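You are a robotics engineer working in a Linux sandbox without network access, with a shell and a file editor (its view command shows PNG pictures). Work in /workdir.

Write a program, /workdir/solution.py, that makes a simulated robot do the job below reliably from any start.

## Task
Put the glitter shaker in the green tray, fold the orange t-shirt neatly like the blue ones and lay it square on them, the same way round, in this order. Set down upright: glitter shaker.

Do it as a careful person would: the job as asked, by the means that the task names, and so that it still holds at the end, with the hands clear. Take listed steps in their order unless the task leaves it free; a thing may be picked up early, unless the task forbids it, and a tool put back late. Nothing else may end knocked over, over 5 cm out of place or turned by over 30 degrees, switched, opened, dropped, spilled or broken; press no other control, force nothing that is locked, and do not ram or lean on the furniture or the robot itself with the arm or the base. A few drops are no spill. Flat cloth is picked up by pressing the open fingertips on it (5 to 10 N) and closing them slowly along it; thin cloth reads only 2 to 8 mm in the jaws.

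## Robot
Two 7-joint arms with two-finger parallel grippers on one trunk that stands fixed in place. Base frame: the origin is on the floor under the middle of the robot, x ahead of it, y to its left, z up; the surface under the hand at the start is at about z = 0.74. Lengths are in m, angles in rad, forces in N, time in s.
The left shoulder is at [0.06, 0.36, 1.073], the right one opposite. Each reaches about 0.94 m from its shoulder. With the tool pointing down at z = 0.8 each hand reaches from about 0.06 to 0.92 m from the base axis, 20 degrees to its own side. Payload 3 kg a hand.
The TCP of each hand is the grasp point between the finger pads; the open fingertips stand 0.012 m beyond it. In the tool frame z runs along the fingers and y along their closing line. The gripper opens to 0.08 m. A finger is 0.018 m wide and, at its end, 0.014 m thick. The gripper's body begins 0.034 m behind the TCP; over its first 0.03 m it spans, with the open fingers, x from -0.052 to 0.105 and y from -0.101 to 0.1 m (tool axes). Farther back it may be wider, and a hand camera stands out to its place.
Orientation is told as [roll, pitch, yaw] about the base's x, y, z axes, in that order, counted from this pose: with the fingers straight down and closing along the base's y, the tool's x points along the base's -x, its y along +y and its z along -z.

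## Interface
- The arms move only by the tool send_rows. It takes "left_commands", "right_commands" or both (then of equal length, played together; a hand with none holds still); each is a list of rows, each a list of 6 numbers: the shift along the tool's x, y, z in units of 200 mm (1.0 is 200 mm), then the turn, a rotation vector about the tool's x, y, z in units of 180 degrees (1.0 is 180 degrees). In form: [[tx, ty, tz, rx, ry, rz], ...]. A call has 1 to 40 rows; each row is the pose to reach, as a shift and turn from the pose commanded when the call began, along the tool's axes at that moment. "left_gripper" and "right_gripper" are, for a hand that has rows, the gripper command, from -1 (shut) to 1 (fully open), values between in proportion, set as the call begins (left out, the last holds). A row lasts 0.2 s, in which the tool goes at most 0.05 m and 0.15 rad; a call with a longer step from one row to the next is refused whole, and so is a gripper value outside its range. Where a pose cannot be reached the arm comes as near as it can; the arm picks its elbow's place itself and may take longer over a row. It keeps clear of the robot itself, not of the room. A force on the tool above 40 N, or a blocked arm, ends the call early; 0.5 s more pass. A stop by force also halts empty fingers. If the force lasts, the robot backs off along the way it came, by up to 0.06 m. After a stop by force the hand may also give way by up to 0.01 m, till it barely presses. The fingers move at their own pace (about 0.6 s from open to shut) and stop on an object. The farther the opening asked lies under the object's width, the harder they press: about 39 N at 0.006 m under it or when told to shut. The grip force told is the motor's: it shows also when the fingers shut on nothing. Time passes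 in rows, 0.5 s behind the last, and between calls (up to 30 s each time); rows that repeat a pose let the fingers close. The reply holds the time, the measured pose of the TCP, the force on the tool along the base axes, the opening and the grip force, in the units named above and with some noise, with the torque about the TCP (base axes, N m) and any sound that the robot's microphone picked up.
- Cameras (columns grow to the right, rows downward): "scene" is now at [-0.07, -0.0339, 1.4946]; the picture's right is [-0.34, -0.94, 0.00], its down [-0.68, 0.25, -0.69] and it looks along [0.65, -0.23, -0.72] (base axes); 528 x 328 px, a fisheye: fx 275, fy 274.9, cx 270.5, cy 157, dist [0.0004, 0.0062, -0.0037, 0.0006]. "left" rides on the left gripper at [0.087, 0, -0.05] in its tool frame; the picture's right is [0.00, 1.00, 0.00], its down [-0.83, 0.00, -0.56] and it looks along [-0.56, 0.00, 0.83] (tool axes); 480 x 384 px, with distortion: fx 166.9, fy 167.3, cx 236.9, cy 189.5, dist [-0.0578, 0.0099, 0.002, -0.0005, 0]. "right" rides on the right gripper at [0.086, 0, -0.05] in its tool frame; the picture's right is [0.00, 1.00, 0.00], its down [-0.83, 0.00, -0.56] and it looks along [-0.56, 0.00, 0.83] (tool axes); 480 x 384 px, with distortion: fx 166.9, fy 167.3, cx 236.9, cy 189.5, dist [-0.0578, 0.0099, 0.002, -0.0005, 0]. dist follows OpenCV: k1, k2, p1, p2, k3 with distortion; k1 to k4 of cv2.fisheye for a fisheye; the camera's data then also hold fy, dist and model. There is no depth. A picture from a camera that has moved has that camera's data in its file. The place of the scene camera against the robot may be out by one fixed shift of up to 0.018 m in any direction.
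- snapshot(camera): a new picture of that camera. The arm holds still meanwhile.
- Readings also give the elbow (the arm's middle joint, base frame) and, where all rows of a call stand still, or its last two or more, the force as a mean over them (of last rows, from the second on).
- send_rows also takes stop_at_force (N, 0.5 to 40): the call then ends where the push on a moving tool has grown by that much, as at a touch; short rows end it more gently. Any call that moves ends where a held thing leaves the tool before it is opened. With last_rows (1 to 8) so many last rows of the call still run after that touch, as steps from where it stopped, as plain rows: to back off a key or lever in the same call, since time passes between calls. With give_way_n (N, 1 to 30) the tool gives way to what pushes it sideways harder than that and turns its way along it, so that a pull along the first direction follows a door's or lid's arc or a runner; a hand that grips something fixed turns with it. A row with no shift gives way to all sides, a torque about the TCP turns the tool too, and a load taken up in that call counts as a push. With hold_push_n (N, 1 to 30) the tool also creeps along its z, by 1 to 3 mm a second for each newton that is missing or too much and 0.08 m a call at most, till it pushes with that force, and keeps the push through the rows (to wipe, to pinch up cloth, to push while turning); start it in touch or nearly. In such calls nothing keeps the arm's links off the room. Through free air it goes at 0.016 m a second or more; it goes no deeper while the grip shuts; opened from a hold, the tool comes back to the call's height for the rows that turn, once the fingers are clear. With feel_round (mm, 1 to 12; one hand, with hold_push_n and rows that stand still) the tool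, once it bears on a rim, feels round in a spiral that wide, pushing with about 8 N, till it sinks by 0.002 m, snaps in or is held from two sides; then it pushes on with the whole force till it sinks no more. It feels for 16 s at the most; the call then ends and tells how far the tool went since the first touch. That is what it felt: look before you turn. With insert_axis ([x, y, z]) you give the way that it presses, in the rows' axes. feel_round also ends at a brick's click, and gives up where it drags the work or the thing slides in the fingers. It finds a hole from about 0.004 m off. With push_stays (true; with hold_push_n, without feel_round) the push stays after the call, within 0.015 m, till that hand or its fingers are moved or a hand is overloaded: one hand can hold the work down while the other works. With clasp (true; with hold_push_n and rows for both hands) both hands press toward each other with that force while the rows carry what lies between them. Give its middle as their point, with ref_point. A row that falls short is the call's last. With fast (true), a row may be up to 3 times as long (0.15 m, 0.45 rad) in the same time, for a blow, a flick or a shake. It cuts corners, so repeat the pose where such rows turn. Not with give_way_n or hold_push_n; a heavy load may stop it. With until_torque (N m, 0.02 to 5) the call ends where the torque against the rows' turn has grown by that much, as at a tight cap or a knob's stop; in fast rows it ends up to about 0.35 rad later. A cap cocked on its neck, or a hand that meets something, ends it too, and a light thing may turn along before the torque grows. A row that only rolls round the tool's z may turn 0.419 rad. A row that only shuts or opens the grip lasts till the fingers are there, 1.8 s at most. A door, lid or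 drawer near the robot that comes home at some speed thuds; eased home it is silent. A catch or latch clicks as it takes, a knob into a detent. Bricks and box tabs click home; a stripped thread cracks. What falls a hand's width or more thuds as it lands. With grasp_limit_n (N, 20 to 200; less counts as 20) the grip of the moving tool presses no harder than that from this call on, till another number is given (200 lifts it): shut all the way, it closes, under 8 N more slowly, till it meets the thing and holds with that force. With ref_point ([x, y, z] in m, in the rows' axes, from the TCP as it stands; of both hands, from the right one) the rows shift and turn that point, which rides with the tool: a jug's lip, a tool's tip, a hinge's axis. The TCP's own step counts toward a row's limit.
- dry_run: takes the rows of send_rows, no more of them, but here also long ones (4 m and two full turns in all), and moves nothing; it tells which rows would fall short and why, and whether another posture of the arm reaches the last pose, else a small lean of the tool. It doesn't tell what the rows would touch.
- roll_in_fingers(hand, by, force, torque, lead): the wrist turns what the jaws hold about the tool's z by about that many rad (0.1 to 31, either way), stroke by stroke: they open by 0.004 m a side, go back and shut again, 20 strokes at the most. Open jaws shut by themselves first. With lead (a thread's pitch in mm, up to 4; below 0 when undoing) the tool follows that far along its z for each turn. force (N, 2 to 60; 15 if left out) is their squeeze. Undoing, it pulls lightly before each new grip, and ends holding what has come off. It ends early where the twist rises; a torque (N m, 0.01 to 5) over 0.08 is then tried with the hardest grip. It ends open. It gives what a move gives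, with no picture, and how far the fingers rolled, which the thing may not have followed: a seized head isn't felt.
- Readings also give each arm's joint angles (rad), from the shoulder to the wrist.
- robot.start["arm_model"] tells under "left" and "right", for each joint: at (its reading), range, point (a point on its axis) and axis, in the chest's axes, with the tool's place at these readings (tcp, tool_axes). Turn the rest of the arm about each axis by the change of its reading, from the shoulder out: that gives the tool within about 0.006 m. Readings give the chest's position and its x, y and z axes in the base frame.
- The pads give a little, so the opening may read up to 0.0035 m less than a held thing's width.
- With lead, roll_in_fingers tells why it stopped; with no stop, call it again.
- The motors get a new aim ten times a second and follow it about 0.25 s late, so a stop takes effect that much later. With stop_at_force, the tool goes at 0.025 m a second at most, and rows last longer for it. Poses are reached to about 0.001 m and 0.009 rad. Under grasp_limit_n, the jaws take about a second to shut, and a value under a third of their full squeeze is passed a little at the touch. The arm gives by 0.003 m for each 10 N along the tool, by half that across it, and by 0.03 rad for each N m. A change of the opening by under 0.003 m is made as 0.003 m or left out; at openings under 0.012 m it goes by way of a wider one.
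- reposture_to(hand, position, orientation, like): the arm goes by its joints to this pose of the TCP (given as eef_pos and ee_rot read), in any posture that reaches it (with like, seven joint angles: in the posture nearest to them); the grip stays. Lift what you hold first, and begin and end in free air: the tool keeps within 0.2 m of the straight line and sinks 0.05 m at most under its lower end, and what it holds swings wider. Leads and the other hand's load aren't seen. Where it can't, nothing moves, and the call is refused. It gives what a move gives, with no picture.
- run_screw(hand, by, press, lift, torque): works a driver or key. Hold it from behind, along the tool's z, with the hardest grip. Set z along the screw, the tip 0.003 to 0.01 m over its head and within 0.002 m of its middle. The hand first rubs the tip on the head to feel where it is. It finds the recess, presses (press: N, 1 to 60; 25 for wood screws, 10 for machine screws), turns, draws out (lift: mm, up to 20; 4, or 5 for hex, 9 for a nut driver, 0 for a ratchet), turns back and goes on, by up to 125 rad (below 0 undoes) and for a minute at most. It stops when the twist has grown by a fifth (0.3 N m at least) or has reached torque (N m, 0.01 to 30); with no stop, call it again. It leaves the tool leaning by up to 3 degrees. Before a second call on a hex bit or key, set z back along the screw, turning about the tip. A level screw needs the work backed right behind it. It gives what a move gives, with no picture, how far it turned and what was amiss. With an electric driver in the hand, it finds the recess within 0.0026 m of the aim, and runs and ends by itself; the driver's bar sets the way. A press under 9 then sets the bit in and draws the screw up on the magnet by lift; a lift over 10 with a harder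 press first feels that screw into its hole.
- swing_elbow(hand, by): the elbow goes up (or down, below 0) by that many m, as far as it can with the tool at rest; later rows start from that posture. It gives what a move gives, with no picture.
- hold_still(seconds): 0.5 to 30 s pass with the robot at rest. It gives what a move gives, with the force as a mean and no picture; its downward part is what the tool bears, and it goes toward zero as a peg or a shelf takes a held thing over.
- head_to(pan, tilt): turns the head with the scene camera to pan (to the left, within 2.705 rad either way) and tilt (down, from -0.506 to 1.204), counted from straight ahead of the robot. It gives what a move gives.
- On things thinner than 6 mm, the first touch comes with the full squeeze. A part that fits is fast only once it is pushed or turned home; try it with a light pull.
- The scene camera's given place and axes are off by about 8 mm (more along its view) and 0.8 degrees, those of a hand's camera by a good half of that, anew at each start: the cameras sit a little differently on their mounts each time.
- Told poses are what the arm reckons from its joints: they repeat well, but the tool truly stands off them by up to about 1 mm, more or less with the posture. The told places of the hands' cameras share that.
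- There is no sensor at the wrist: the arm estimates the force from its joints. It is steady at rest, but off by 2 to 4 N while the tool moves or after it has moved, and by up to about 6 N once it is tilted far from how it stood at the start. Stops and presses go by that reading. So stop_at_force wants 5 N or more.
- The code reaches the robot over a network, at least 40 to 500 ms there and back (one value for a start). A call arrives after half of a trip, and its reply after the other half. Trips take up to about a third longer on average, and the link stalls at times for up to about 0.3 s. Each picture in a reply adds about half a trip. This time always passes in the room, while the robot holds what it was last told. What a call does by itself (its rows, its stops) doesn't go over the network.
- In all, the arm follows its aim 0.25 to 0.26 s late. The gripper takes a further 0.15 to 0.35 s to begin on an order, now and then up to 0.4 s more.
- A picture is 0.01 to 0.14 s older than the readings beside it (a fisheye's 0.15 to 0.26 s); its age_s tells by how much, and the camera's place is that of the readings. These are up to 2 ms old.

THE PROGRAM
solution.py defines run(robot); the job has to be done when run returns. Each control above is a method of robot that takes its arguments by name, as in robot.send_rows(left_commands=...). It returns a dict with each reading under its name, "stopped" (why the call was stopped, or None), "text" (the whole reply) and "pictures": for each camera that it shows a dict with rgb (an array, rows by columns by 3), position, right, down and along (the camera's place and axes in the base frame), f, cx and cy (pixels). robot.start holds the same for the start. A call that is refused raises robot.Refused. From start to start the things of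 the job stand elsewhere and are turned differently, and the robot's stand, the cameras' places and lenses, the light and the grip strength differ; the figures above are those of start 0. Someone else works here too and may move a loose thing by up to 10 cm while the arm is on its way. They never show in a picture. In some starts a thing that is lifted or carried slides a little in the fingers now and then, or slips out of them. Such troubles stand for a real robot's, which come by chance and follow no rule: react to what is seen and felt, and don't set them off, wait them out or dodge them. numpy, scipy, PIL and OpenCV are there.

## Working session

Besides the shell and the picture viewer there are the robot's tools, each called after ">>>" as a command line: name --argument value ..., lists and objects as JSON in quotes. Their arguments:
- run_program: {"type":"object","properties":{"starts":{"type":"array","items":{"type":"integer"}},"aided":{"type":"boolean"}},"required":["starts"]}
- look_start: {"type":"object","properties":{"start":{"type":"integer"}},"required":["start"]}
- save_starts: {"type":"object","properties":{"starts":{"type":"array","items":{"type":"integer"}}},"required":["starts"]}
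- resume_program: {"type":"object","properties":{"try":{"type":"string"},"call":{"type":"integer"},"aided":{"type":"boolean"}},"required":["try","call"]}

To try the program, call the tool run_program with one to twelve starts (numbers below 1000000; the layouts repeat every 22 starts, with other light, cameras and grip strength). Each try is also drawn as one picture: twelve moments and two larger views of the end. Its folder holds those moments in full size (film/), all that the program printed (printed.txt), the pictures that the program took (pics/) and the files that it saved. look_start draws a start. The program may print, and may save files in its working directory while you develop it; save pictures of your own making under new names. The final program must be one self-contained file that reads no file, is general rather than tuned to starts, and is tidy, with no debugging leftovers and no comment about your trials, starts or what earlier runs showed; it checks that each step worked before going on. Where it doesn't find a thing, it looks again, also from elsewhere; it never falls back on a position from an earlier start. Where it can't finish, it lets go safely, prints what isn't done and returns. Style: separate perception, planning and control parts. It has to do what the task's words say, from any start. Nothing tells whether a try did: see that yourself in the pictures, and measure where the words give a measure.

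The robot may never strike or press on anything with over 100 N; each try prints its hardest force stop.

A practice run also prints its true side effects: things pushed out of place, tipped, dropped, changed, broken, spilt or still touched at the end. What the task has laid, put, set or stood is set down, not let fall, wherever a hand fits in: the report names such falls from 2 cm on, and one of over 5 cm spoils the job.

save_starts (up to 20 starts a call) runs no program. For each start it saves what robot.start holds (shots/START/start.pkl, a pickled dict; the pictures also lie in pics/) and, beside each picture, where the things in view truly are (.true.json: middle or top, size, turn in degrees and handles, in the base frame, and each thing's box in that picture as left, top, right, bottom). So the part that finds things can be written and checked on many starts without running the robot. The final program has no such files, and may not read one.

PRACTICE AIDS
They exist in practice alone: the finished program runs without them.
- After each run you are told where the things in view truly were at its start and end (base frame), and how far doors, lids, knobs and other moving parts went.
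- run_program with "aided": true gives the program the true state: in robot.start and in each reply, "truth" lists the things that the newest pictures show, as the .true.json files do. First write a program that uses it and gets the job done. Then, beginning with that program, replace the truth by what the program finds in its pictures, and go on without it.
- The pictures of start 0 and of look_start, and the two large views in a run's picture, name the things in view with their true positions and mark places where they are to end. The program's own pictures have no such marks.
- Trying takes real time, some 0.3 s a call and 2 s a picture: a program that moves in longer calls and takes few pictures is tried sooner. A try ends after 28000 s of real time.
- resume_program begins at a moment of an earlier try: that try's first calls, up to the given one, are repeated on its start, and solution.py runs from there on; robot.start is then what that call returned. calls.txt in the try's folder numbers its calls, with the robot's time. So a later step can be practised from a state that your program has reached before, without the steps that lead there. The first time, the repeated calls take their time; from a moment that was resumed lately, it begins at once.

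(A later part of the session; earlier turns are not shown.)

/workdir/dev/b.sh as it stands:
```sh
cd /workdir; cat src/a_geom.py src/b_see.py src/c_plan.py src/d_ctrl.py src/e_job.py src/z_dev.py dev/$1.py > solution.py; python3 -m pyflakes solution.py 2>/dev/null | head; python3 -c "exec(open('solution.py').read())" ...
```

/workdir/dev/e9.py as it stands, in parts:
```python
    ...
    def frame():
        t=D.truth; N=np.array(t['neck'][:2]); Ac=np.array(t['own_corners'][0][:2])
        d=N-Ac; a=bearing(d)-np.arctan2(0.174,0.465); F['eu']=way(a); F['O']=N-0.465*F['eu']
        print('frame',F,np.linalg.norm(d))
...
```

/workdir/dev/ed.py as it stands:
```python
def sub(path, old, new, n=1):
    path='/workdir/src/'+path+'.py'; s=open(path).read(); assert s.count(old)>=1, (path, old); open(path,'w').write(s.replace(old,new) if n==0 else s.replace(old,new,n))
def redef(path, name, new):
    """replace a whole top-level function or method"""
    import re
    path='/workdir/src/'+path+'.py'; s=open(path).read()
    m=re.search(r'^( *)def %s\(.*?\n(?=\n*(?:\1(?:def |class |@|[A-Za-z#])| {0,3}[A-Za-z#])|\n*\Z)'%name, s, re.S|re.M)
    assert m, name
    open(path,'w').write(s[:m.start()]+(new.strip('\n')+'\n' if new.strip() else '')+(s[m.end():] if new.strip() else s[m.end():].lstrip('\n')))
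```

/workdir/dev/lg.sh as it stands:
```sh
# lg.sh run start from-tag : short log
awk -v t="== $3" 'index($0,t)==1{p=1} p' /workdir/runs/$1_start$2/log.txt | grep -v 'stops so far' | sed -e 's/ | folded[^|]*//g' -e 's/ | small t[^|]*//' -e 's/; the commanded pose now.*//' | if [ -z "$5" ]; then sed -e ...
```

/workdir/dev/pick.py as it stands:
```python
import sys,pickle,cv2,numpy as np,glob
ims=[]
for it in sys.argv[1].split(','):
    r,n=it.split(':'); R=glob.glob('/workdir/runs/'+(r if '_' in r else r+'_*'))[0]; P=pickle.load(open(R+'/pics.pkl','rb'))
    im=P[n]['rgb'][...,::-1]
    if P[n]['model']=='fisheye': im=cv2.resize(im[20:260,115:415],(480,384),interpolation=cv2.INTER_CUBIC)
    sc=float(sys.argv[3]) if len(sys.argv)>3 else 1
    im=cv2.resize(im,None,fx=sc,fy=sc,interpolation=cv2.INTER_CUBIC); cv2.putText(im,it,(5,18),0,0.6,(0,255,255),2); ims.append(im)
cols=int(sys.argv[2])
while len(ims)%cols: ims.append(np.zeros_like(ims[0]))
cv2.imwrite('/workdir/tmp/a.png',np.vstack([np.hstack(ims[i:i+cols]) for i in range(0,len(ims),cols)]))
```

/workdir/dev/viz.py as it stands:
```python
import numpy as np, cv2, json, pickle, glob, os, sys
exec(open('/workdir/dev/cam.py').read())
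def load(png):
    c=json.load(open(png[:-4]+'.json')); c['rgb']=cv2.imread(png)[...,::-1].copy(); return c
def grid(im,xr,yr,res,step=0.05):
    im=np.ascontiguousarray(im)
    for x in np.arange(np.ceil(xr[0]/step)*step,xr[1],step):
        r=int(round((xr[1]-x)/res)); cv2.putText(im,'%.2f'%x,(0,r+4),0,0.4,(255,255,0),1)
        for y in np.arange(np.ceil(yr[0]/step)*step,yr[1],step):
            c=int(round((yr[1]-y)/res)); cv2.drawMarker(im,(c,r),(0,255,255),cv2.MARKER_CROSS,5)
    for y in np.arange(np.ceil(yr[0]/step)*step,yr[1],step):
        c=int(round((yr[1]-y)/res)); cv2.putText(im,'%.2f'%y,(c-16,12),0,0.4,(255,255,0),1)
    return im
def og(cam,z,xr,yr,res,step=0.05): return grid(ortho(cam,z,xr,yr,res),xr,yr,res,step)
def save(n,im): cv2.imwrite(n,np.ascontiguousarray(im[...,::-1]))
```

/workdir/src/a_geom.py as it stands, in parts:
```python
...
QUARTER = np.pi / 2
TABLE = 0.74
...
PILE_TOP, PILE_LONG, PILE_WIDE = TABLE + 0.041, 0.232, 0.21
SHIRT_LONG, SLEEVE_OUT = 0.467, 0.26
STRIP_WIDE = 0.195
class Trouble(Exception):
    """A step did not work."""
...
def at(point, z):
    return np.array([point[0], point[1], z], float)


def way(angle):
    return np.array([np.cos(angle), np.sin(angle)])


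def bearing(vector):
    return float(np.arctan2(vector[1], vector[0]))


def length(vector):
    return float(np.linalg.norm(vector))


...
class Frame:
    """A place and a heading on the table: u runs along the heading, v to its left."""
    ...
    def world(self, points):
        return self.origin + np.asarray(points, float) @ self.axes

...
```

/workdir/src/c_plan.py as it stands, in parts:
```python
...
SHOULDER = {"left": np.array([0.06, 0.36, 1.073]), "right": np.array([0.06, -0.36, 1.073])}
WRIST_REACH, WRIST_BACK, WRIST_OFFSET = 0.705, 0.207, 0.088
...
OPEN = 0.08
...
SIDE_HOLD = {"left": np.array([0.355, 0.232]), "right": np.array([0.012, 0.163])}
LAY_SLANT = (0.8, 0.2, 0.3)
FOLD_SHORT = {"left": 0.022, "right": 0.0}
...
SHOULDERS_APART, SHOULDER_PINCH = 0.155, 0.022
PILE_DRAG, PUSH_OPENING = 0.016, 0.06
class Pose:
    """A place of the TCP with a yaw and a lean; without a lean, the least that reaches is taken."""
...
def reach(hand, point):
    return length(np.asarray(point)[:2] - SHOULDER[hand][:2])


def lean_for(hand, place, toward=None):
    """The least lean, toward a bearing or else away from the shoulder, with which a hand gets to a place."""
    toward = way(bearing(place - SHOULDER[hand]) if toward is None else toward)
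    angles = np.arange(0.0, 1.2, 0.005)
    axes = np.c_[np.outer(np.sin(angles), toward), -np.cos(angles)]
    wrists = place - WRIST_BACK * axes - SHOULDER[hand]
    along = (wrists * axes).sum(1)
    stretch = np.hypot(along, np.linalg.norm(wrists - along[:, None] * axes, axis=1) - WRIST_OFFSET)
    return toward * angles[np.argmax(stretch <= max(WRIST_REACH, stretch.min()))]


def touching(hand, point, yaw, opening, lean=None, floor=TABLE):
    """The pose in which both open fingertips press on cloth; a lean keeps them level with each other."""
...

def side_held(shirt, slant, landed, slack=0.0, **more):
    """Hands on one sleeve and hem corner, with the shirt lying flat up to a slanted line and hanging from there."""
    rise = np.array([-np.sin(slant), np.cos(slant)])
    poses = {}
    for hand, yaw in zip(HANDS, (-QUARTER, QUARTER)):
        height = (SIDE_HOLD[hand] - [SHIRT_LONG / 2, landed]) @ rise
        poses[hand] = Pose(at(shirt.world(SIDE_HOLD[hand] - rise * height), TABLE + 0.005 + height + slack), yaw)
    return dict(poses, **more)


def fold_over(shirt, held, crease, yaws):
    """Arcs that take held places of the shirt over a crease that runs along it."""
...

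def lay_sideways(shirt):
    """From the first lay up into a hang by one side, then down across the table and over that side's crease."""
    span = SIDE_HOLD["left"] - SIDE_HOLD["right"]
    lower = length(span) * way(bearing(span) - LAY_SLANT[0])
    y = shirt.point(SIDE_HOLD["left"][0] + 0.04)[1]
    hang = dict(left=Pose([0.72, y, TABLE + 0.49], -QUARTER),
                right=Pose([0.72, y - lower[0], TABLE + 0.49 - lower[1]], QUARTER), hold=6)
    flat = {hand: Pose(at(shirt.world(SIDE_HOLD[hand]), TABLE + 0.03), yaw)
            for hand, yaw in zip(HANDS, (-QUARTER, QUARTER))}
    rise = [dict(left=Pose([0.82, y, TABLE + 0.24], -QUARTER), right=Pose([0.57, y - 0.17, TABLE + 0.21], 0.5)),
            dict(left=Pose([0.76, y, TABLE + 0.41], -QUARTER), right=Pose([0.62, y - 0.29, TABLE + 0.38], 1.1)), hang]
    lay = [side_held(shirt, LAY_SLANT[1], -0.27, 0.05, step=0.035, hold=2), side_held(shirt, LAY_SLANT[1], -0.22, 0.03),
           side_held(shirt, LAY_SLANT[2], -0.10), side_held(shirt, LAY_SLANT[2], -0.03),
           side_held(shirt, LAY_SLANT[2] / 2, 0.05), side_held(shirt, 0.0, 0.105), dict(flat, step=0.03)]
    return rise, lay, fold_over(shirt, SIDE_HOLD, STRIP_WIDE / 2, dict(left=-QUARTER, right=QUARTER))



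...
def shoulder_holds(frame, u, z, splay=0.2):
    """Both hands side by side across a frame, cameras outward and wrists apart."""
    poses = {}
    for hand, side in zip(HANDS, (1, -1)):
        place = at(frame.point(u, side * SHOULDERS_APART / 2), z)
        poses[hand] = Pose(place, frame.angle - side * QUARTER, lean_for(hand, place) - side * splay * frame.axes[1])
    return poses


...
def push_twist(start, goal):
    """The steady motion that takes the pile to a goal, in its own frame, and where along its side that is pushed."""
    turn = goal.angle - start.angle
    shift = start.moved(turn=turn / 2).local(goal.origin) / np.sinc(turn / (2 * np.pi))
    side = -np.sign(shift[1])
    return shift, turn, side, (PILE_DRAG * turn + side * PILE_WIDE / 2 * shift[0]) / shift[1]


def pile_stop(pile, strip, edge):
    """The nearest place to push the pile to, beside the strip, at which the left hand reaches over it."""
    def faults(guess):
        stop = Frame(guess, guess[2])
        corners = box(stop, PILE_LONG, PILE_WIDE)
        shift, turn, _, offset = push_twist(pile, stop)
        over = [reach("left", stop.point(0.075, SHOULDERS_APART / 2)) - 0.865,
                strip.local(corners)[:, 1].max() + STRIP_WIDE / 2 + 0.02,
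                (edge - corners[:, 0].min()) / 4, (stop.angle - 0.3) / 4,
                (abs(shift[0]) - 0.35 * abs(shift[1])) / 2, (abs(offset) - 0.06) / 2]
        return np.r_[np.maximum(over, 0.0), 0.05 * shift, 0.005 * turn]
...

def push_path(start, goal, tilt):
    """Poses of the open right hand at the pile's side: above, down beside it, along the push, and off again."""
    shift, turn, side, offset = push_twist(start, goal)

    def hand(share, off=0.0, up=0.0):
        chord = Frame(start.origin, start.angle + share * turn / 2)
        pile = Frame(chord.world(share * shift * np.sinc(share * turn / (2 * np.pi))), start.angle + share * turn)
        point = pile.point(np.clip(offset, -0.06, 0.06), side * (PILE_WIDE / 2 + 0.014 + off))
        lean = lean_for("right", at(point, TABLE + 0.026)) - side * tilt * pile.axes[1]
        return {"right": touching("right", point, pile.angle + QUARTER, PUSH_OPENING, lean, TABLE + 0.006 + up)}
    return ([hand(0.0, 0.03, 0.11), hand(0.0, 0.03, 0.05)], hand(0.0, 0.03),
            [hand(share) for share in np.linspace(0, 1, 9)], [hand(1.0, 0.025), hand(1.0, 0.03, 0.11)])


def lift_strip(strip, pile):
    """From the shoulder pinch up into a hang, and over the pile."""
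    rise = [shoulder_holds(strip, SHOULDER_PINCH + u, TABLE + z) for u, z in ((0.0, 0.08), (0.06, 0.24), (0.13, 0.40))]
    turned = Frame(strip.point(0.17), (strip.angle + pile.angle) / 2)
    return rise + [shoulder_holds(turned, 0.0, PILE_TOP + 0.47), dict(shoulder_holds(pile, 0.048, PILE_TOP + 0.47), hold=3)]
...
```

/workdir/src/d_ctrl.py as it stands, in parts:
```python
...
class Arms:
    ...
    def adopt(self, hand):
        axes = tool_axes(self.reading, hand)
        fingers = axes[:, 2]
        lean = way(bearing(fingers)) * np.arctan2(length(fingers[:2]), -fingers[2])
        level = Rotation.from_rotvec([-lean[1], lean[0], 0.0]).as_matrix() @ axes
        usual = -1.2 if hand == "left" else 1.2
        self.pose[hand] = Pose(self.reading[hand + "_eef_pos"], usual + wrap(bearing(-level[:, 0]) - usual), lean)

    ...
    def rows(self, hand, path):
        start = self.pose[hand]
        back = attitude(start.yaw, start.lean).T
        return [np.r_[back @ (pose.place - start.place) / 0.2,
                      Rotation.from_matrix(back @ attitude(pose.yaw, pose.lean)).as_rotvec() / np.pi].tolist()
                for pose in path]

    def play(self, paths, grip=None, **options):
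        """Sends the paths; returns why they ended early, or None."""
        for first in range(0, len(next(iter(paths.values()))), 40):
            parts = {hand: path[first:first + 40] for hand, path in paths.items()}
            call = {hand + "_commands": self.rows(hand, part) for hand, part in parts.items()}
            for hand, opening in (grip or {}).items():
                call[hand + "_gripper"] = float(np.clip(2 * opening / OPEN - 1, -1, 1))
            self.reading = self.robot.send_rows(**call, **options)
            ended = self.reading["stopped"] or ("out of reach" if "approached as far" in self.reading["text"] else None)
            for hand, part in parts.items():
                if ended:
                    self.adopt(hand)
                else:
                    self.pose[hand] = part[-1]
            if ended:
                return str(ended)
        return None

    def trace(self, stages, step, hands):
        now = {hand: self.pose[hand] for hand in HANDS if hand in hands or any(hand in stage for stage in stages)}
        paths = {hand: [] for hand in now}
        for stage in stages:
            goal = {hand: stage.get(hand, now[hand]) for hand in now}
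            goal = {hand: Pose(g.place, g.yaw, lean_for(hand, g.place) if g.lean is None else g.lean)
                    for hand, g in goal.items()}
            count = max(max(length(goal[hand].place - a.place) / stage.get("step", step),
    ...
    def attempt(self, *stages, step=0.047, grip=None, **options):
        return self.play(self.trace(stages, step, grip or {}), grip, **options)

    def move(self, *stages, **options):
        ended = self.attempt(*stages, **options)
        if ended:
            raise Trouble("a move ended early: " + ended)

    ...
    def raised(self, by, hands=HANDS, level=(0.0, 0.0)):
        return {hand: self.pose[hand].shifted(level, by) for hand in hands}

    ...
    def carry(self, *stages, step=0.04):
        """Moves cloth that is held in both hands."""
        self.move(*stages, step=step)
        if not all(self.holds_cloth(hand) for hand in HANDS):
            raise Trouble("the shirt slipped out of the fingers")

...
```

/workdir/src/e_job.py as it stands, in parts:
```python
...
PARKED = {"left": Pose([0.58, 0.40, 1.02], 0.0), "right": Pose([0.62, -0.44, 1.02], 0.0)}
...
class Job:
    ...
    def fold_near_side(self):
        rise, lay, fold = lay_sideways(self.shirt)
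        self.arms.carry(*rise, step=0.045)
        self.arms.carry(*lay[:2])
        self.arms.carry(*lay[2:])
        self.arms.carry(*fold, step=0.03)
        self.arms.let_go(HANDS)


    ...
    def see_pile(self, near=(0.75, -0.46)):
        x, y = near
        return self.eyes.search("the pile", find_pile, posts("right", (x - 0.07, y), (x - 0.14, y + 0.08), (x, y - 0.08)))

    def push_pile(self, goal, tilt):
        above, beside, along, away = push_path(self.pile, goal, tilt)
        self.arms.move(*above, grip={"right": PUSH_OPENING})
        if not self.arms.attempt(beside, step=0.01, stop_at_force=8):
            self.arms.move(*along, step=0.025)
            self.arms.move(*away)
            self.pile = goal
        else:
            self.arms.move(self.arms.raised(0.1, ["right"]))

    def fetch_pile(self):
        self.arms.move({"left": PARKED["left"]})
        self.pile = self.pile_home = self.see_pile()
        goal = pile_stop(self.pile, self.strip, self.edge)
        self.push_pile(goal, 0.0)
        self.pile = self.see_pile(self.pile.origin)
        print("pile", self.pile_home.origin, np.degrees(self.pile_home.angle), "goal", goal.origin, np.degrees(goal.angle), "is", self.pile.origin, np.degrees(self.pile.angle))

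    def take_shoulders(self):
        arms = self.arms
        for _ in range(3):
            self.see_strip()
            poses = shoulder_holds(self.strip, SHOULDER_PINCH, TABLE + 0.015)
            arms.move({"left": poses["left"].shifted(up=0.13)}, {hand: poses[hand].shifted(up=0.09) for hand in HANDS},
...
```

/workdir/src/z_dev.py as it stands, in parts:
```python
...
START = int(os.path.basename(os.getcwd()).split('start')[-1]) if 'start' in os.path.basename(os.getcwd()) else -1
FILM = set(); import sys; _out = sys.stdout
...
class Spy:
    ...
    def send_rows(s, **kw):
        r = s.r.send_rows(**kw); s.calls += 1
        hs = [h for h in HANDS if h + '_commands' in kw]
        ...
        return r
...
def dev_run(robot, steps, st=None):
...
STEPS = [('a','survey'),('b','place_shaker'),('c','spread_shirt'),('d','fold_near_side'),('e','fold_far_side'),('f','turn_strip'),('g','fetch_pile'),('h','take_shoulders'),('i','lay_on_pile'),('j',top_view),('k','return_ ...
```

View /workdir/tmp/b.png

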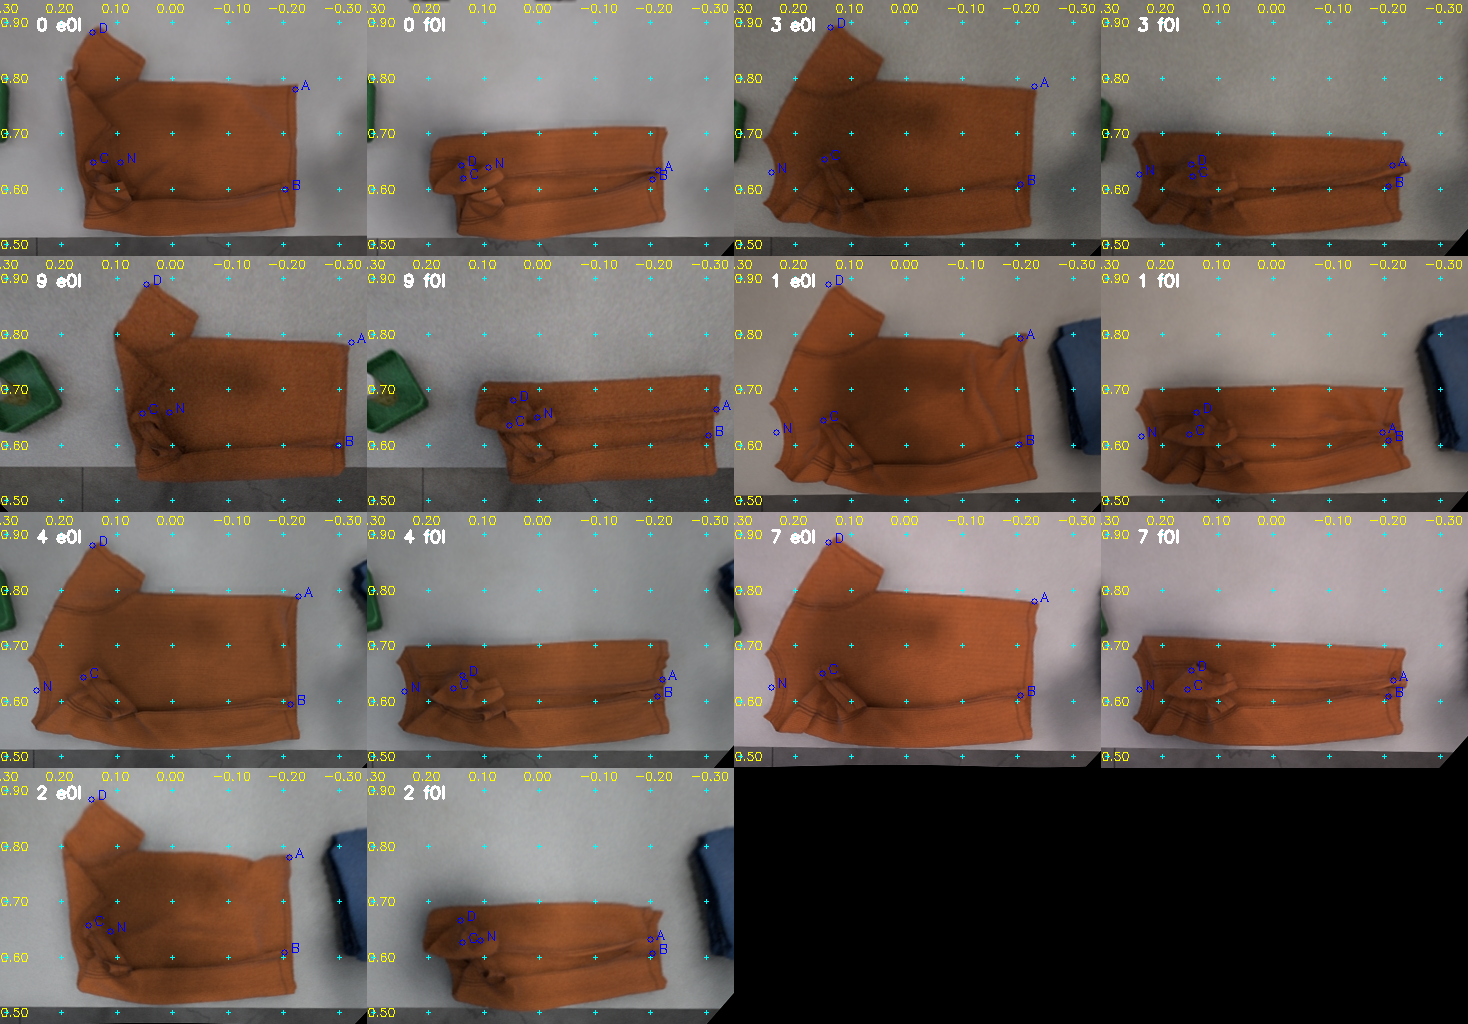

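```bash
cd /workdir; grep -h TRUTH runs/043_start1/log.txt | head -3 | cut -c1-420; for s in 0 7; do W=170 bash dev/lg.sh 043 $s k 6; done; W=170 bash dev/lg.sh 043 3 g 10 | tail -6; for s in 4 9; do W=220 bash dev/lg.sh 043 $s i 4;done; python3 dev/multi.py 043 1,7 h0l,j0r 0.79 0.50 0.86 -0.48 -0.12 0.001 4; python3 dev/pick.py 043_start1:j0r,043_start7:j0r,043_start7:i1s 3 1; python3 -c "
import cv2,numpy as np
a=cv2.imread('/workdir/tmp/a.png');b=cv2.imread('/workdir/tmp/b.png');w=b.shape[1]//4
b=np.hstack([b[:,w:2*w],b[:,3*w:]]); b=cv2.resize(b,None,fx=1.3,fy=1.3); b=np.pad(b,((0,0),(0,a.shape[1]-b.shape[1]),(0,0))); cv2.imwrite('/workdir/tmp/a.png',np.vstack([a,b]))"
```

```text
TRUTH {'name': 'orange t-shirt', 'centre': [0.676, -0.287, 0.798], 'corners': [[0.755, -0.16, 0.789], [0.558, -0.224, 0.797], [0.62, -0.425, 0.796], [0.769, -0.361, 0.783]], 'top_z': 0.851, 'own_corners': [[0.768, -0.286, 0.8], [0.743, -0.314, 0.783], [0.622, -0.321, 0.789], [0.687, -0.199, 0.793]], 'lies_open': 0.24, 'neck': [0.722, -0.277, 0.827]}
TRUTH {'name': 'folded blue t-shirt', 'centre': [0.681, -0.291, 0.771], 'size': [0.215, 0.244, 0.021], 'yaw': -72.0, 'tilt': 0, 'foot_top_z': [0.761, 0.781]}
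TRUTH {'name': 'folded blue t-shirt', 'centre': [0.694, -0.288, 0.75], 'size': [0.215, 0.244, 0.021], 'yaw': -75.0, 'tilt': 0, 'foot_top_z': [0.738, 0.762]}
== k call 107 real 705
  108 t216 n17 r[0.6311, -0.1754, 0.8109] F[0.5, -1.0, 0.2] w0.06
  109 t219 n6 r[0.6309, -0.1756, 0.7609] F[0.2, -1.2, 2.4] w0.06
  110 t220 n10 r[0.66, -0.2259, 0.763] F[-1.1, -0.4, -0.1] w0.06
  >> stopped in row 5 (right hand): the force on the tool passed its limit at 40 N (the readings are from after the stop); the commanded pose is now the measured one
FAIL k Trouble('a move ended early: stopped in row 5 (right hand): the force on the tool passed its limit at 40 N (the readings are from after the stop); the commanded po
== k call 116 real 740
  117 t278 n17 r[0.6579, -0.1521, 0.8111] F[-2.1, -2.1, -1.2] w0.0601
  118 t281 n6 r[0.6582, -0.152, 0.7609] F[-1.4, -1.3, -0.6] w0.0601
  119 t283 n10 r[0.6955, -0.2169, 0.7638] F[-0.5, -1.0, -0.9] w0.0601
  >> stopped in row 6 (right hand): the force on the tool passed its limit at 40 N (the readings are from after the stop); the commanded pose is now the measured one
FAIL k Trouble('a move ended early: stopped in row 6 (right hand): the force on the tool passed its limit at 40 N (the readings are from after the stop); the commanded po
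  91 t149 n14 r[0.8517, -0.6175, 0.8204] F[0.9, -1.4, 0.3] w0.0601
  92 t152 n6 r[0.8514, -0.6173, 0.7698] F[-0.6, -0.5, -0.6] w0.0601
  93 t156 n18 r[0.7967, -0.3631, 0.7711] F[1.9, -8.4, 19.2] w0.0601
  94 t157 n4 r[0.8003, -0.3707, 0.771] F[0.1, 1.5, 1.0] w0.0601
  >> stopped in row 3 (right hand): the force on the tool passed its limit at 40 N (the readings are from after the stop); the commanded pose is now the measured one
FAIL g Trouble('a move ended early: stopped in row 3 (right hand): the force on the tool passed its limit at 40 N (the readings are from after the stop); the commanded po
== i call 93 real 538
  94 t188 n31 l[0.6925, -0.2195, 1.2506] F[1.2, -0.1, -1.3] w0.005 r[0.7565, -0.3563, 1.2505] F[-0.7, -0.6, 0.9] w0.0029
  >> right hand out of reach, approached as far as the arm can: row 28 (row 28: the arm is stretched; short by 0.006 m and 0.017 rad)
  95 PIC i0s
== i call 105 real 577
  106 t198 n27 l[0.6713, -0.2364, 1.2512] F[-1.1, 1.8, 0.5] w0.0051 r[0.7345, -0.3766, 1.2512] F[-2.6, -1.3, 0.3] w0.0054
  107 PIC i0s
  108 t200 n17 l[0.6702, -0.2359, 1.2008] F[0.4, 2.5, -0.3] w0.0051 r[0.7437, -0.3728, 1.215] F[-2.6, 0.9, 1.4] w0.0054
```

View /workdir/tmp/a.png

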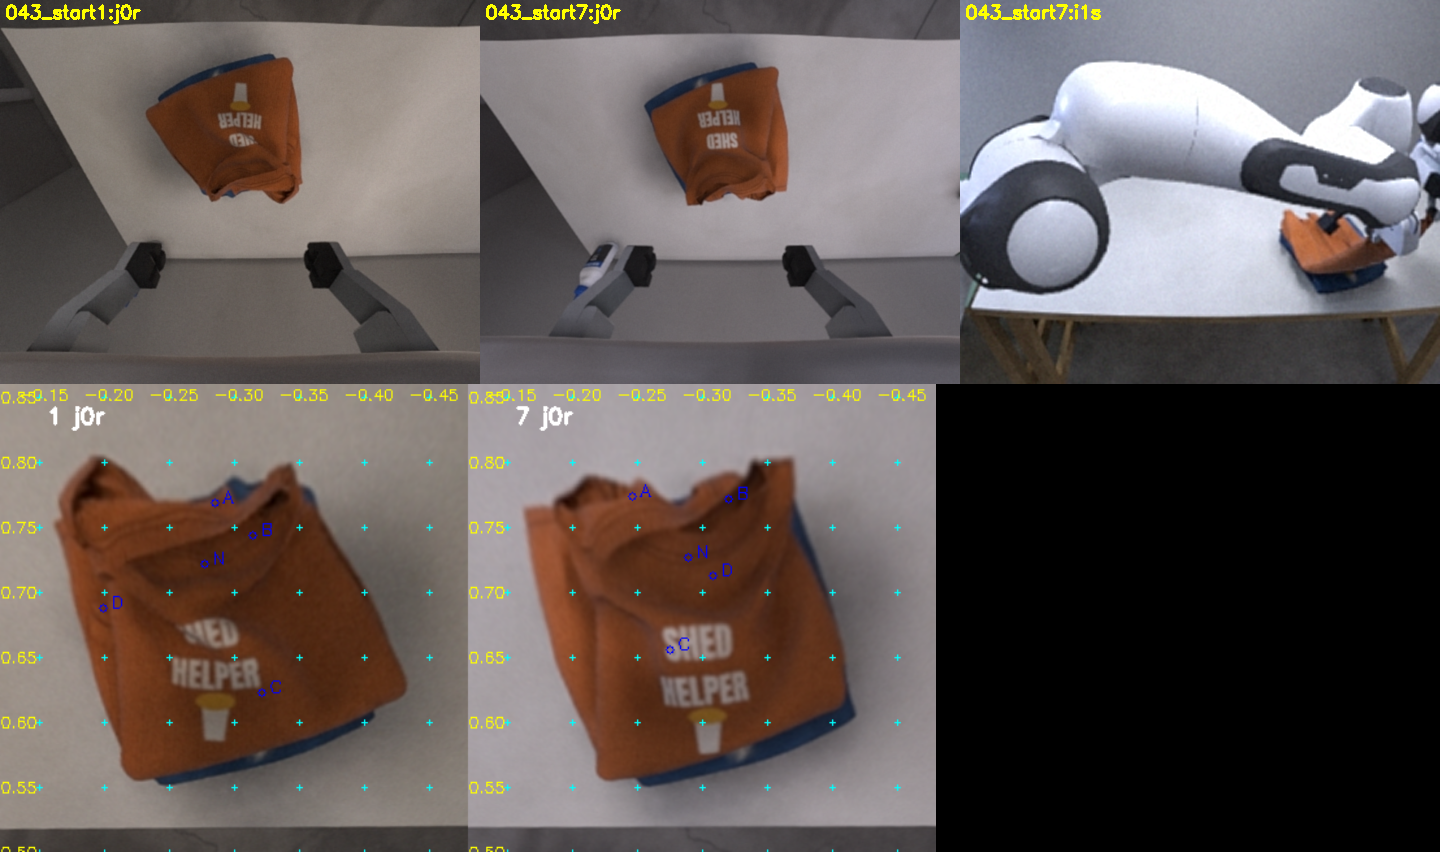

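```bash
cd /workdir; grep -h '>>' runs/043_start9/log.txt runs/043_start5/log.txt | grep -i reach | cut -c1-330; python3 - <<'EOF'
exec(open('/workdir/dev/ed.py').read())
redef('c_plan','lean_for','''
def lean_for(hand, place, toward=None, given=(0.0, 0.0)):
    """The least lean, on top of a given one and toward a bearing or else away from the shoulder, to get to a place."""
    toward = way(bearing(place - SHOULDER[hand]) if toward is None else toward)
    leans = given + np.outer(np.arange(0.0, 1.2, 0.005), toward)
    angles = np.linalg.norm(leans, axis=1)
    axes = np.c_[leans * np.sinc(angles / np.pi)[:, None], -np.cos(angles)]
    wrists = place - WRIST_BACK * axes - SHOULDER[hand]
    along = (wrists * axes).sum(1)
    stretch = np.hypot(along, np.linalg.norm(wrists - along[:, None] * axes, axis=1) - WRIST_OFFSET)
    return leans[np.argmax(stretch <= max(WRIST_REACH, stretch.min()))]
''')
sub('c_plan','lean_for(hand, place) - side * splay * frame.axes[1])','lean_for(hand, place, given=-side * splay * frame.axes[1]))')
redef('c_plan','push_path','''
def push_path(start, goal, tilt):
    """Poses of the open right hand at the pile's side: above, down beside it, along the push, and off again."""
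    shift, turn, side, offset = push_twist(start, goal)
    offset = np.clip(offset, -0.065, 0.065)
    while reach("right", start.point(offset, side * (PILE_WIDE / 2 + 0.045))) > 0.82 and offset > -0.06:
        offset -= 0.005

    def hand(share, off=0.0, up=0.0):
        chord = Frame(start.origin, start.angle + share * turn / 2)
        pile = Frame(chord.world(share * shift * np.sinc(share * turn / (2 * np.pi))), start.angle + share * turn)
        point = pile.point(offset, side * (PILE_WIDE / 2 + 0.012 + off))
        lean = lean_for("right", at(point, TABLE + 0.024), given=-side * tilt * pile.axes[1])
        lowest = max(0.004, 0.009 - 0.03 * abs(lean @ pile.axes[0]))
        return {"right": touching("right", point, pile.angle + QUARTER, PUSH_OPENING, lean, TABLE + lowest + up)}
    return ([hand(0.0, 0.03, 0.11), hand(0.0, 0.03, 0.05)], hand(0.0, 0.03),
            [hand(share) for share in np.linspace(0, 1, 9)], [hand(1.0, 0.025), hand(1.0, 0.03, 0.11)])
''')
redef('c_plan','side_held','''
def side_held(shirt, slant, landed, slack=0.0, **more):
    """Hands on one sleeve and hem corner, with the shirt lying flat up to a slanted line and hanging from there."""
    rise = np.array([-np.sin(slant), np.cos(slant)])
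    poses = {}
    for hand, held in SIDE_HOLD.items():
        height = (held - [SHIRT_LONG / 2, landed]) @ rise
        poses[hand] = Pose(at(shirt.world(held - rise * height), TABLE + 0.005 + height + slack), SIDE_YAW[hand])
    return dict(poses, **more)
''')
redef('c_plan','lay_sideways','''
def side_hang(y, slant, z, **more):
    """The shirt hanging by one sleeve and hem corner, with its hem end raised by slant."""
    span = SIDE_HOLD["left"] - SIDE_HOLD["right"]
    apart, lower = length(span) * way(bearing(span) - slant)
    return dict(left=Pose([0.72, y, TABLE + z], SIDE_YAW["left"]),
                right=Pose([0.72, y - apart, TABLE + z - lower], SIDE_YAW["right"]), **more)


def lay_sideways(shirt):
    """From the first lay up into a hang that lets the collar fall open, then down across the table and over a crease."""
    y = shirt.point(SIDE_HOLD["left"][0] + 0.04)[1]
    rise = [dict(left=Pose([0.82, y, TABLE + 0.24], -1.3), right=Pose([0.57, y - 0.17, TABLE + 0.21], 0.5)),
            dict(left=Pose([0.76, y, TABLE + 0.41], -0.6), right=Pose([0.62, y - 0.29, TABLE + 0.38], 1.1)),
            side_hang(y, LAY_SLANT[0], 0.50, hold=6)]
    level = [side_hang(y, (LAY_SLANT[0] + LAY_SLANT[1]) / 2, 0.52, step=SLOW), side_hang(y, LAY_SLANT[1], 0.53, step=SLOW)]
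    flat = {hand: Pose(at(shirt.world(held), TABLE + 0.03), SIDE_YAW[hand]) for hand, held in SIDE_HOLD.items()}
    lay = [side_held(shirt, LAY_SLANT[1], -0.245, 0.05, step=0.02, hold=2), side_held(shirt, LAY_SLANT[1], -0.21, 0.025),
           side_held(shirt, LAY_SLANT[2], -0.10), side_held(shirt, LAY_SLANT[2], -0.03),
           side_held(shirt, LAY_SLANT[2] / 2, 0.05), side_held(shirt, 0.0, 0.105), dict(flat, step=0.03)]
    taut = dict(SIDE_HOLD, left=SIDE_HOLD["left"] + [0.012, 0.0])
    return rise, level, lay, fold_over(shirt, taut, STRIP_WIDE / 2, SIDE_YAW)
''')
sub('c_plan','LAY_SLANT = (0.8, 0.2, 0.3)','SIDE_YAW = {"left": 0.0, "right": QUARTER}\nLAY_SLANT = (0.75, 0.25, 0.3)\nSLOW = 0.007')
sub('e_job','''        rise, lay, fold = lay_sideways(self.shirt)
        self.arms.carry(*rise, step=0.045)
''','''        rise, level, lay, fold = lay_sideways(self.shirt)
        self.arms.carry(*rise, step=0.045)
        self.arms.carry(*level)
''')
redef('d_ctrl','play','''
    def play(self, paths, grip=None, **options):
        """Sends the paths; returns why they ended early, or None."""
        while next(iter(paths.values())):
            call = {hand + "_commands": self.rows(hand, path[:40]) for hand, path in paths.items()}
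            for hand, opening in (grip or {}).items():
                call[hand + "_gripper"] = float(np.clip(2 * opening / OPEN - 1, -1, 1))
            self.reading = self.robot.send_rows(**call, **options)
            if self.reading["stopped"] or "approached as far" in self.reading["text"]:
                for hand in paths:
                    self.adopt(hand)
                return str(self.reading["stopped"] or "") or self.go_on(paths, **options)
            self.pose.update({hand: path[:40][-1] for hand, path in paths.items()})
            paths = {hand: path[40:] for hand, path in paths.items()}
        return None

    def go_on(self, paths, **options):
        """Plays the rest of paths of which a row fell short, unless that was by much."""
        off = np.max([[length(pose.place - self.pose[hand].place) for pose in path] for hand, path in paths.items()], 0)
        nearest = int(np.argmin(off[:40]))
        if off[nearest] > 0.025:
            return "out of reach"
        rest = [dict(zip(paths, poses)) for poses in zip(*paths.values())][nearest + 2:]
        return self.attempt(*rest, **options) if rest else None
''')
redef('e_job','fetch_pile','''
    def fetch_pile(self):
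        self.arms.move({"left": PARKED["left"]})
        self.pile = self.pile_home = self.see_pile()
        for _ in range(4):
            goal = pile_stop(self.pile, self.strip, self.edge)
            self.push_pile(goal, 0.0)
            self.pile = self.see_pile(self.pile.origin)
            print("pile", self.pile_home.origin, np.degrees(self.pile_home.angle), "goal", goal.origin, np.degrees(goal.angle), "is", self.pile.origin, np.degrees(self.pile.angle))
            if reach("left", self.pile.point(0.075, SHOULDERS_APART / 2)) < 0.875:
                return
        raise Trouble("cannot bring the pile within reach")
''')
redef('e_job','push_pile','''
    def push_pile(self, goal, tilt):
        above, beside, along, away = push_path(self.pile, goal, tilt)
        self.arms.move(*above, grip={"right": PUSH_OPENING})
        if self.arms.attempt(beside, step=0.01, stop_at_force=8) or self.arms.attempt(*along, step=0.025):
            back = 0.02 * way(bearing(self.arms.pose["right"].place[:2] - goal.origin))
            away = [self.arms.raised(0.0, ["right"], back), self.arms.raised(0.11, ["right"], back)]
        else:
            self.pile = goal
        self.arms.move(*away)
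''')
sub('c_plan','SHOULDERS_APART / 2)) - 0.865','SHOULDERS_APART / 2)) - 0.855')
EOF
cat > dev/t1.py <<'EOF'
def run(robot):
    SIDE_YAW['left']=[0.0,0.6,-0.6][START%3]
    FILM.update('d')
    dev_run(robot, STEPS[:7])
EOF
bash dev/b.sh t1; cat > dev/sum.sh <<'EOF'
# sum.sh run starts... 
r=$1; shift
for s in "$@"; do echo "-- $s $(grep -c 'passed its limit' /workdir/runs/${r}_start$s/log.txt) stops"; grep -E '^(strip|pile|FAIL|bundle|note)' /workdir/runs/${r}_start$s/log.txt | sed -E 's/([0-9]\.[0-9]{3})[0-9]+/\1/g' | cut -c1-140; done
EOF
```

```text
  >> right hand out of reach, approached as far as the arm can: row 5 (row 5: joint 4 at its end (1 is at the shoulder); short by 0.017 m and 0.0 rad)
  >> right hand out of reach, approached as far as the arm can: row 10 (row 10: the arm is stretched; short by 0.026 m and 0.017 rad)
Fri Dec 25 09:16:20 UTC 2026
```

>>> run_program --starts '[0,1,2,3,4,5,9,10,14]' --aided true

```text
start 0: the program ran to its end; ended at 160 s after 93 calls; force stops 0; side effects: hs pile was pushed out of place; picture: runs/044_start0/film.png
truly, at the start (base frame, m): glitter shaker middle [0.706, -0.282, 0.766], turned 119.0 degrees; green tray top [0.74, 0.353, 0.744], turned -93.0 degrees; orange t-shirt middle [0.704, 0.06, 0.75], its own corners (two of the hem, then the upper outer ends) [[0.644, 0.157, 0.767], [0.622, 0.117, 0.742], [0.71, 0.245, 0.758], [0.664, -0.209, 0.741]], the middle of its top edge [0.67, -0.019, 0.772], 42% lying open; small tray middle [0.74, 0.353, 0.752], turned -93.0 degrees
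truly, at the end (base frame, m): glitter shaker middle [0.738, 0.352, 0.77], turned 170.0 degrees; green tray top [0.74, 0.353, 0.744], turned -93.0 degrees; orange t-shirt middle [0.75, 0.07, 0.75], its own corners (two of the hem, then the upper outer ends) [[0.976, 0.018, 0.742], [0.917, -0.119, 0.762], [0.655, 0.12, 0.778], [0.747, 0.241, 0.756]], the middle of its top edge [0.58, 0.184, 0.742], 51% lying open; folded blue t-shirt middle [0.666, -0.303, 0.771], turned -68.0 degrees; folded blue t-shirt middle [0.679, -0.303, 0.75], turned -70.0 degrees; small tray middle [0.74, 0.353, 0.752], turned -93.0 degrees
DONE

start 1: the program ran to its end; ended at 191 s after 109 calls; force stops 0; side effects: hs pile was pushed out of place; picture: runs/044_start1/film.png
truly, at the start (base frame, m): glitter shaker middle [0.626, -0.147, 0.766], turned 40.0 degrees; green tray top [0.696, 0.459, 0.744], turned -90.0 degrees; orange t-shirt middle [0.681, 0.139, 0.75], its own corners (two of the hem, then the upper outer ends) [[0.613, 0.23, 0.767], [0.594, 0.188, 0.742], [0.671, 0.324, 0.757], [0.665, -0.133, 0.741]], the middle of its top edge [0.654, 0.058, 0.772], 42% lying open; folded blue t-shirt middle [0.697, -0.363, 0.771], turned -82.0 degrees; folded blue t-shirt middle [0.711, -0.364, 0.75], turned -85.0 degrees; small tray middle [0.696, 0.459, 0.752], turned -90.0 degrees
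truly, at the end (base frame, m): glitter shaker middle [0.692, 0.454, 0.77], turned 11.0 degrees; green tray top [0.697, 0.475, 0.744], turned -91.0 degrees; orange t-shirt middle [0.746, 0.105, 0.748], its own corners (two of the hem, then the upper outer ends) [[0.942, -0.062, 0.759], [0.915, -0.071, 0.755], [0.69, 0.209, 0.757], [0.728, 0.187, 0.759]], the middle of its top edge [0.591, 0.255, 0.742], 48% lying open; folded blue t-shirt middle [0.674, -0.286, 0.771], turned -70.0 degrees; folded blue t-shirt middle [0.686, -0.283, 0.75], turned -72.0 degrees; small tray middle [0.697, 0.475, 0.752], turned -91.0 degrees
DONE

start 2: the program ran to its end; ended at 160 s after 80 calls; force stops 0; side effects: hs pile was pushed out of place; picture: runs/044_start2/film.png
truly, at the start (base frame, m): glitter shaker middle [0.601, -0.095, 0.766], turned 126.0 degrees; green tray top [0.816, 0.404, 0.744], turned -93.0 degrees; orange t-shirt middle [0.703, 0.163, 0.75], its own corners (two of the hem, then the upper outer ends) [[0.64, 0.257, 0.767], [0.619, 0.216, 0.742], [0.704, 0.347, 0.758], [0.672, -0.108, 0.741]], the middle of its top edge [0.672, 0.083, 0.772], 42% lying open; folded blue t-shirt middle [0.715, -0.383, 0.771], turned -82.0 degrees; small tray middle [0.816, 0.404, 0.752], turned -93.0 degrees; folded blue t-shirt middle [0.728, -0.383, 0.75], turned -84.0 degrees
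truly, at the end (base frame, m): glitter shaker middle [0.807, 0.404, 0.77], turned 126.0 degrees; green tray top [0.816, 0.404, 0.744], turned -93.0 degrees; orange t-shirt middle [0.752, 0.104, 0.748], its own corners (two of the hem, then the upper outer ends) [[0.942, -0.041, 0.764], [0.926, -0.063, 0.76], [0.657, 0.166, 0.772], [0.711, 0.217, 0.753]], the middle of its top edge [0.592, 0.246, 0.742], 46% lying open; folded blue t-shirt middle [0.683, -0.284, 0.771], turned -69.0 degrees; folded blue t-shirt middle [0.695, -0.283, 0.75], turned -71.0 degrees; small tray middle [0.816, 0.404, 0.752], turned -93.0 degrees
DONE

start 3: the program ran to its end; ended at 184 s after 103 calls; force stops 0; side effects: hs pile was pushed out of place; picture: runs/044_start3/film.png
truly, at the start (base frame, m): glitter shaker middle [0.651, -0.239, 0.766], turned -115.0 degrees; green tray top [0.706, 0.353, 0.744], turned -100.0 degrees; orange t-shirt middle [0.744, 0.058, 0.75], its own corners (two of the hem, then the upper outer ends) [[0.685, 0.155, 0.767], [0.662, 0.115, 0.742], [0.752, 0.243, 0.758], [0.703, -0.211, 0.741]], the middle of its top edge [0.71, -0.021, 0.772], 42% lying open; small tray middle [0.706, 0.353, 0.752], turned -100.0 degrees; folded blue t-shirt middle [0.81, -0.46, 0.771], turned -93.0 degrees
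truly, at the end (base frame, m): glitter shaker middle [0.703, 0.351, 0.77], turned -127.0 degrees; green tray top [0.706, 0.353, 0.744], turned -100.0 degrees; orange t-shirt middle [0.749, 0.042, 0.749], its own corners (two of the hem, then the upper outer ends) [[0.976, -0.055, 0.742], [0.916, -0.131, 0.758], [0.652, 0.108, 0.778], [0.711, 0.137, 0.749]], the middle of its top edge [0.586, 0.175, 0.742], 47% lying open; folded blue t-shirt middle [0.642, -0.161, 0.771], turned -77.0 degrees; folded blue t-shirt middle [0.654, -0.157, 0.75], turned -79.0 degrees; small tray middle [0.706, 0.353, 0.752], turned -100.0 degrees
DONE

start 4: the program ran to its end; ended at 65 s after 42 calls; force stops 0; side effects: hs tee is still touched; picture: runs/044_start4/film.png
truly, at the start (base frame, m): glitter shaker middle [0.614, -0.151, 0.766], turned -164.0 degrees; green tray top [0.773, 0.347, 0.744], turned -77.0 degrees; orange t-shirt middle [0.79, 0.103, 0.75], its own corners (two of the hem, then the upper outer ends) [[0.739, 0.204, 0.767], [0.713, 0.166, 0.742], [0.813, 0.286, 0.758], [0.728, -0.162, 0.741]], the middle of its top edge [0.75, 0.027, 0.772], 42% lying open; folded blue t-shirt middle [0.77, -0.452, 0.771], turned -61.0 degrees; small tray middle [0.773, 0.347, 0.752], turned -77.0 degrees; folded blue t-shirt middle [0.782, -0.453, 0.75], turned -64.0 degrees
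truly, at the end (base frame, m): glitter shaker middle [0.769, 0.345, 0.77], turned -165.0 degrees; green tray top [0.773, 0.347, 0.744], turned -77.0 degrees; orange t-shirt middle [0.837, 0.056, 0.762], its own corners (two of the hem, then the upper outer ends) [[0.637, 0.046, 0.744], [0.769, 0.258, 0.743], [0.858, 0.257, 0.839], [0.864, -0.209, 0.746]], the middle of its top edge [0.842, -0.004, 0.758], 50% lying open; small tray middle [0.773, 0.347, 0.752], turned -77.0 degrees
FAIL c Trouble('a move ended early: out of reach')

start 5: the program ran to its end; ended at 122 s after 65 calls; force stops 1, the hardest at 40 N; side effects: hs tee is still touched; picture: runs/044_start5/film.png
truly, at the start (base frame, m): glitter shaker middle [0.62, -0.21, 0.766], turned -159.0 degrees; green tray top [0.716, 0.352, 0.744], turned -115.0 degrees; orange t-shirt middle [0.713, 0.041, 0.75], its own corners (two of the hem, then the upper outer ends) [[0.647, 0.133, 0.767], [0.627, 0.091, 0.742], [0.706, 0.226, 0.758], [0.694, -0.231, 0.741]], the middle of its top edge [0.686, -0.04, 0.772], 42% lying open; small tray middle [0.716, 0.352, 0.752], turned -115.0 degrees; folded blue t-shirt middle [0.832, -0.44, 0.771], turned -86.0 degrees; folded blue t-shirt middle [0.844, -0.445, 0.75], turned -89.0 degrees
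truly, at the end (base frame, m): glitter shaker middle [0.714, 0.354, 0.77], turned -144.0 degrees; green tray top [0.716, 0.352, 0.744], turned -115.0 degrees; orange t-shirt middle [0.696, 0.025, 0.746], its own corners (two of the hem, then the upper outer ends) [[0.822, -0.223, 0.742], [0.642, -0.206, 0.757], [0.68, 0.141, 0.787], [0.901, 0.106, 0.741]], the middle of its top edge [0.683, 0.241, 0.742], 73% lying open; folded blue t-shirt middle [0.832, -0.44, 0.771], turned -86.0 degrees; folded blue t-shirt middle [0.844, -0.445, 0.75], turned -89.0 degrees; small tray middle [0.716, 0.352, 0.752], turned -115.0 degrees
FAIL e Trouble('a move ended early: stopped in row 4 (left hand): the force on the tool passed its limit at 40 N (the readings are from after the stop); the com

start 9: the program ran to its end; ended at 182 s after 98 calls; force stops 0; side effects: hs pile was pushed out of place; picture: runs/044_start9/film.png
truly, at the start (base frame, m): glitter shaker middle [0.795, -0.336, 0.766], turned 140.0 degrees; green tray top [0.691, 0.269, 0.744], turned -60.0 degrees; orange t-shirt middle [0.772, -0.007, 0.75], its own corners (two of the hem, then the upper outer ends) [[0.705, 0.084, 0.767], [0.686, 0.043, 0.742], [0.764, 0.178, 0.758], [0.754, -0.279, 0.741]], the middle of its top edge [0.745, -0.088, 0.772], 42% lying open; small tray middle [0.691, 0.269, 0.752], turned -60.0 degrees; folded blue t-shirt middle [0.768, -0.55, 0.771], turned -63.0 degrees
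truly, at the end (base frame, m): glitter shaker middle [0.687, 0.272, 0.77], turned 169.0 degrees; green tray top [0.692, 0.269, 0.744], turned -60.0 degrees; orange t-shirt middle [0.796, -0.079, 0.748], its own corners (two of the hem, then the upper outer ends) [[0.972, -0.229, 0.759], [0.968, -0.253, 0.758], [0.707, 0.006, 0.781], [0.782, 0.059, 0.755]], the middle of its top edge [0.636, 0.055, 0.742], 50% lying open; folded blue t-shirt middle [0.659, -0.29, 0.771], turned -80.0 degrees; folded blue t-shirt middle [0.673, -0.29, 0.75], turned -81.0 degrees; small tray middle [0.692, 0.269, 0.752], turned -60.0 degrees
DONE

start 10: the program ran to its end; ended at 200 s after 108 calls; force stops 0; side effects: hs pile was pushed out of place; picture: runs/044_start10/film.png
truly, at the start (base frame, m): glitter shaker middle [0.734, -0.351, 0.766], turned 2.0 degrees; green tray top [0.616, 0.283, 0.744], turned -90.0 degrees; orange t-shirt middle [0.725, -0.001, 0.75], its own corners (two of the hem, then the upper outer ends) [[0.665, 0.096, 0.767], [0.643, 0.056, 0.742], [0.732, 0.184, 0.758], [0.685, -0.27, 0.741]], the middle of its top edge [0.691, -0.08, 0.772], 42% lying open; small tray middle [0.616, 0.283, 0.752], turned -90.0 degrees
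truly, at the end (base frame, m): glitter shaker middle [0.614, 0.284, 0.77], turned 16.0 degrees; green tray top [0.616, 0.283, 0.744], turned -90.0 degrees; orange t-shirt middle [0.733, 0.073, 0.753], its own corners (two of the hem, then the upper outer ends) [[0.946, -0.045, 0.742], [0.869, -0.066, 0.759], [0.667, 0.159, 0.765], [0.702, 0.162, 0.752]], the middle of its top edge [0.579, 0.18, 0.742], 33% lying open; small tray middle [0.616, 0.283, 0.752], turned -90.0 degrees; folded blue t-shirt middle [0.663, -0.055, 0.771], turned -114.0 degrees; folded blue t-shirt middle [0.669, -0.063, 0.75], turned -115.0 degrees
DONE

start 14: the program ran to its end; ended at 166 s after 98 calls; force stops 0; side effects: hs pile was pushed out of place; picture: runs/044_start14/film.png
truly, at the start (base frame, m): glitter shaker middle [0.788, -0.342, 0.766], turned 146.0 degrees; green tray top [0.68, 0.333, 0.744], turned -52.0 degrees; orange t-shirt middle [0.808, 0.06, 0.75], its own corners (two of the hem, then the upper outer ends) [[0.74, 0.151, 0.767], [0.721, 0.109, 0.742], [0.797, 0.245, 0.758], [0.795, -0.212, 0.741]], the middle of its top edge [0.783, -0.021, 0.772], 42% lying open; small tray middle [0.68, 0.333, 0.752], turned -52.0 degrees; folded blue t-shirt middle [0.78, -0.501, 0.771], turned -89.0 degrees
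truly, at the end (base frame, m): glitter shaker middle [0.675, 0.335, 0.77], turned 168.0 degrees; green tray top [0.68, 0.333, 0.744], turned -52.0 degrees; orange t-shirt middle [0.803, -0.019, 0.748], its own corners (two of the hem, then the upper outer ends) [[0.991, -0.172, 0.762], [0.977, -0.188, 0.752], [0.724, 0.048, 0.765], [0.763, 0.082, 0.751]], the middle of its top edge [0.644, 0.126, 0.742], 47% lying open; folded blue t-shirt middle [0.713, -0.265, 0.771], turned -69.0 degrees; small tray middle [0.68, 0.333, 0.752], turned -52.0 degrees; folded blue t-shirt middle [0.725, -0.263, 0.75], turned -70.0 degrees
DONE
```

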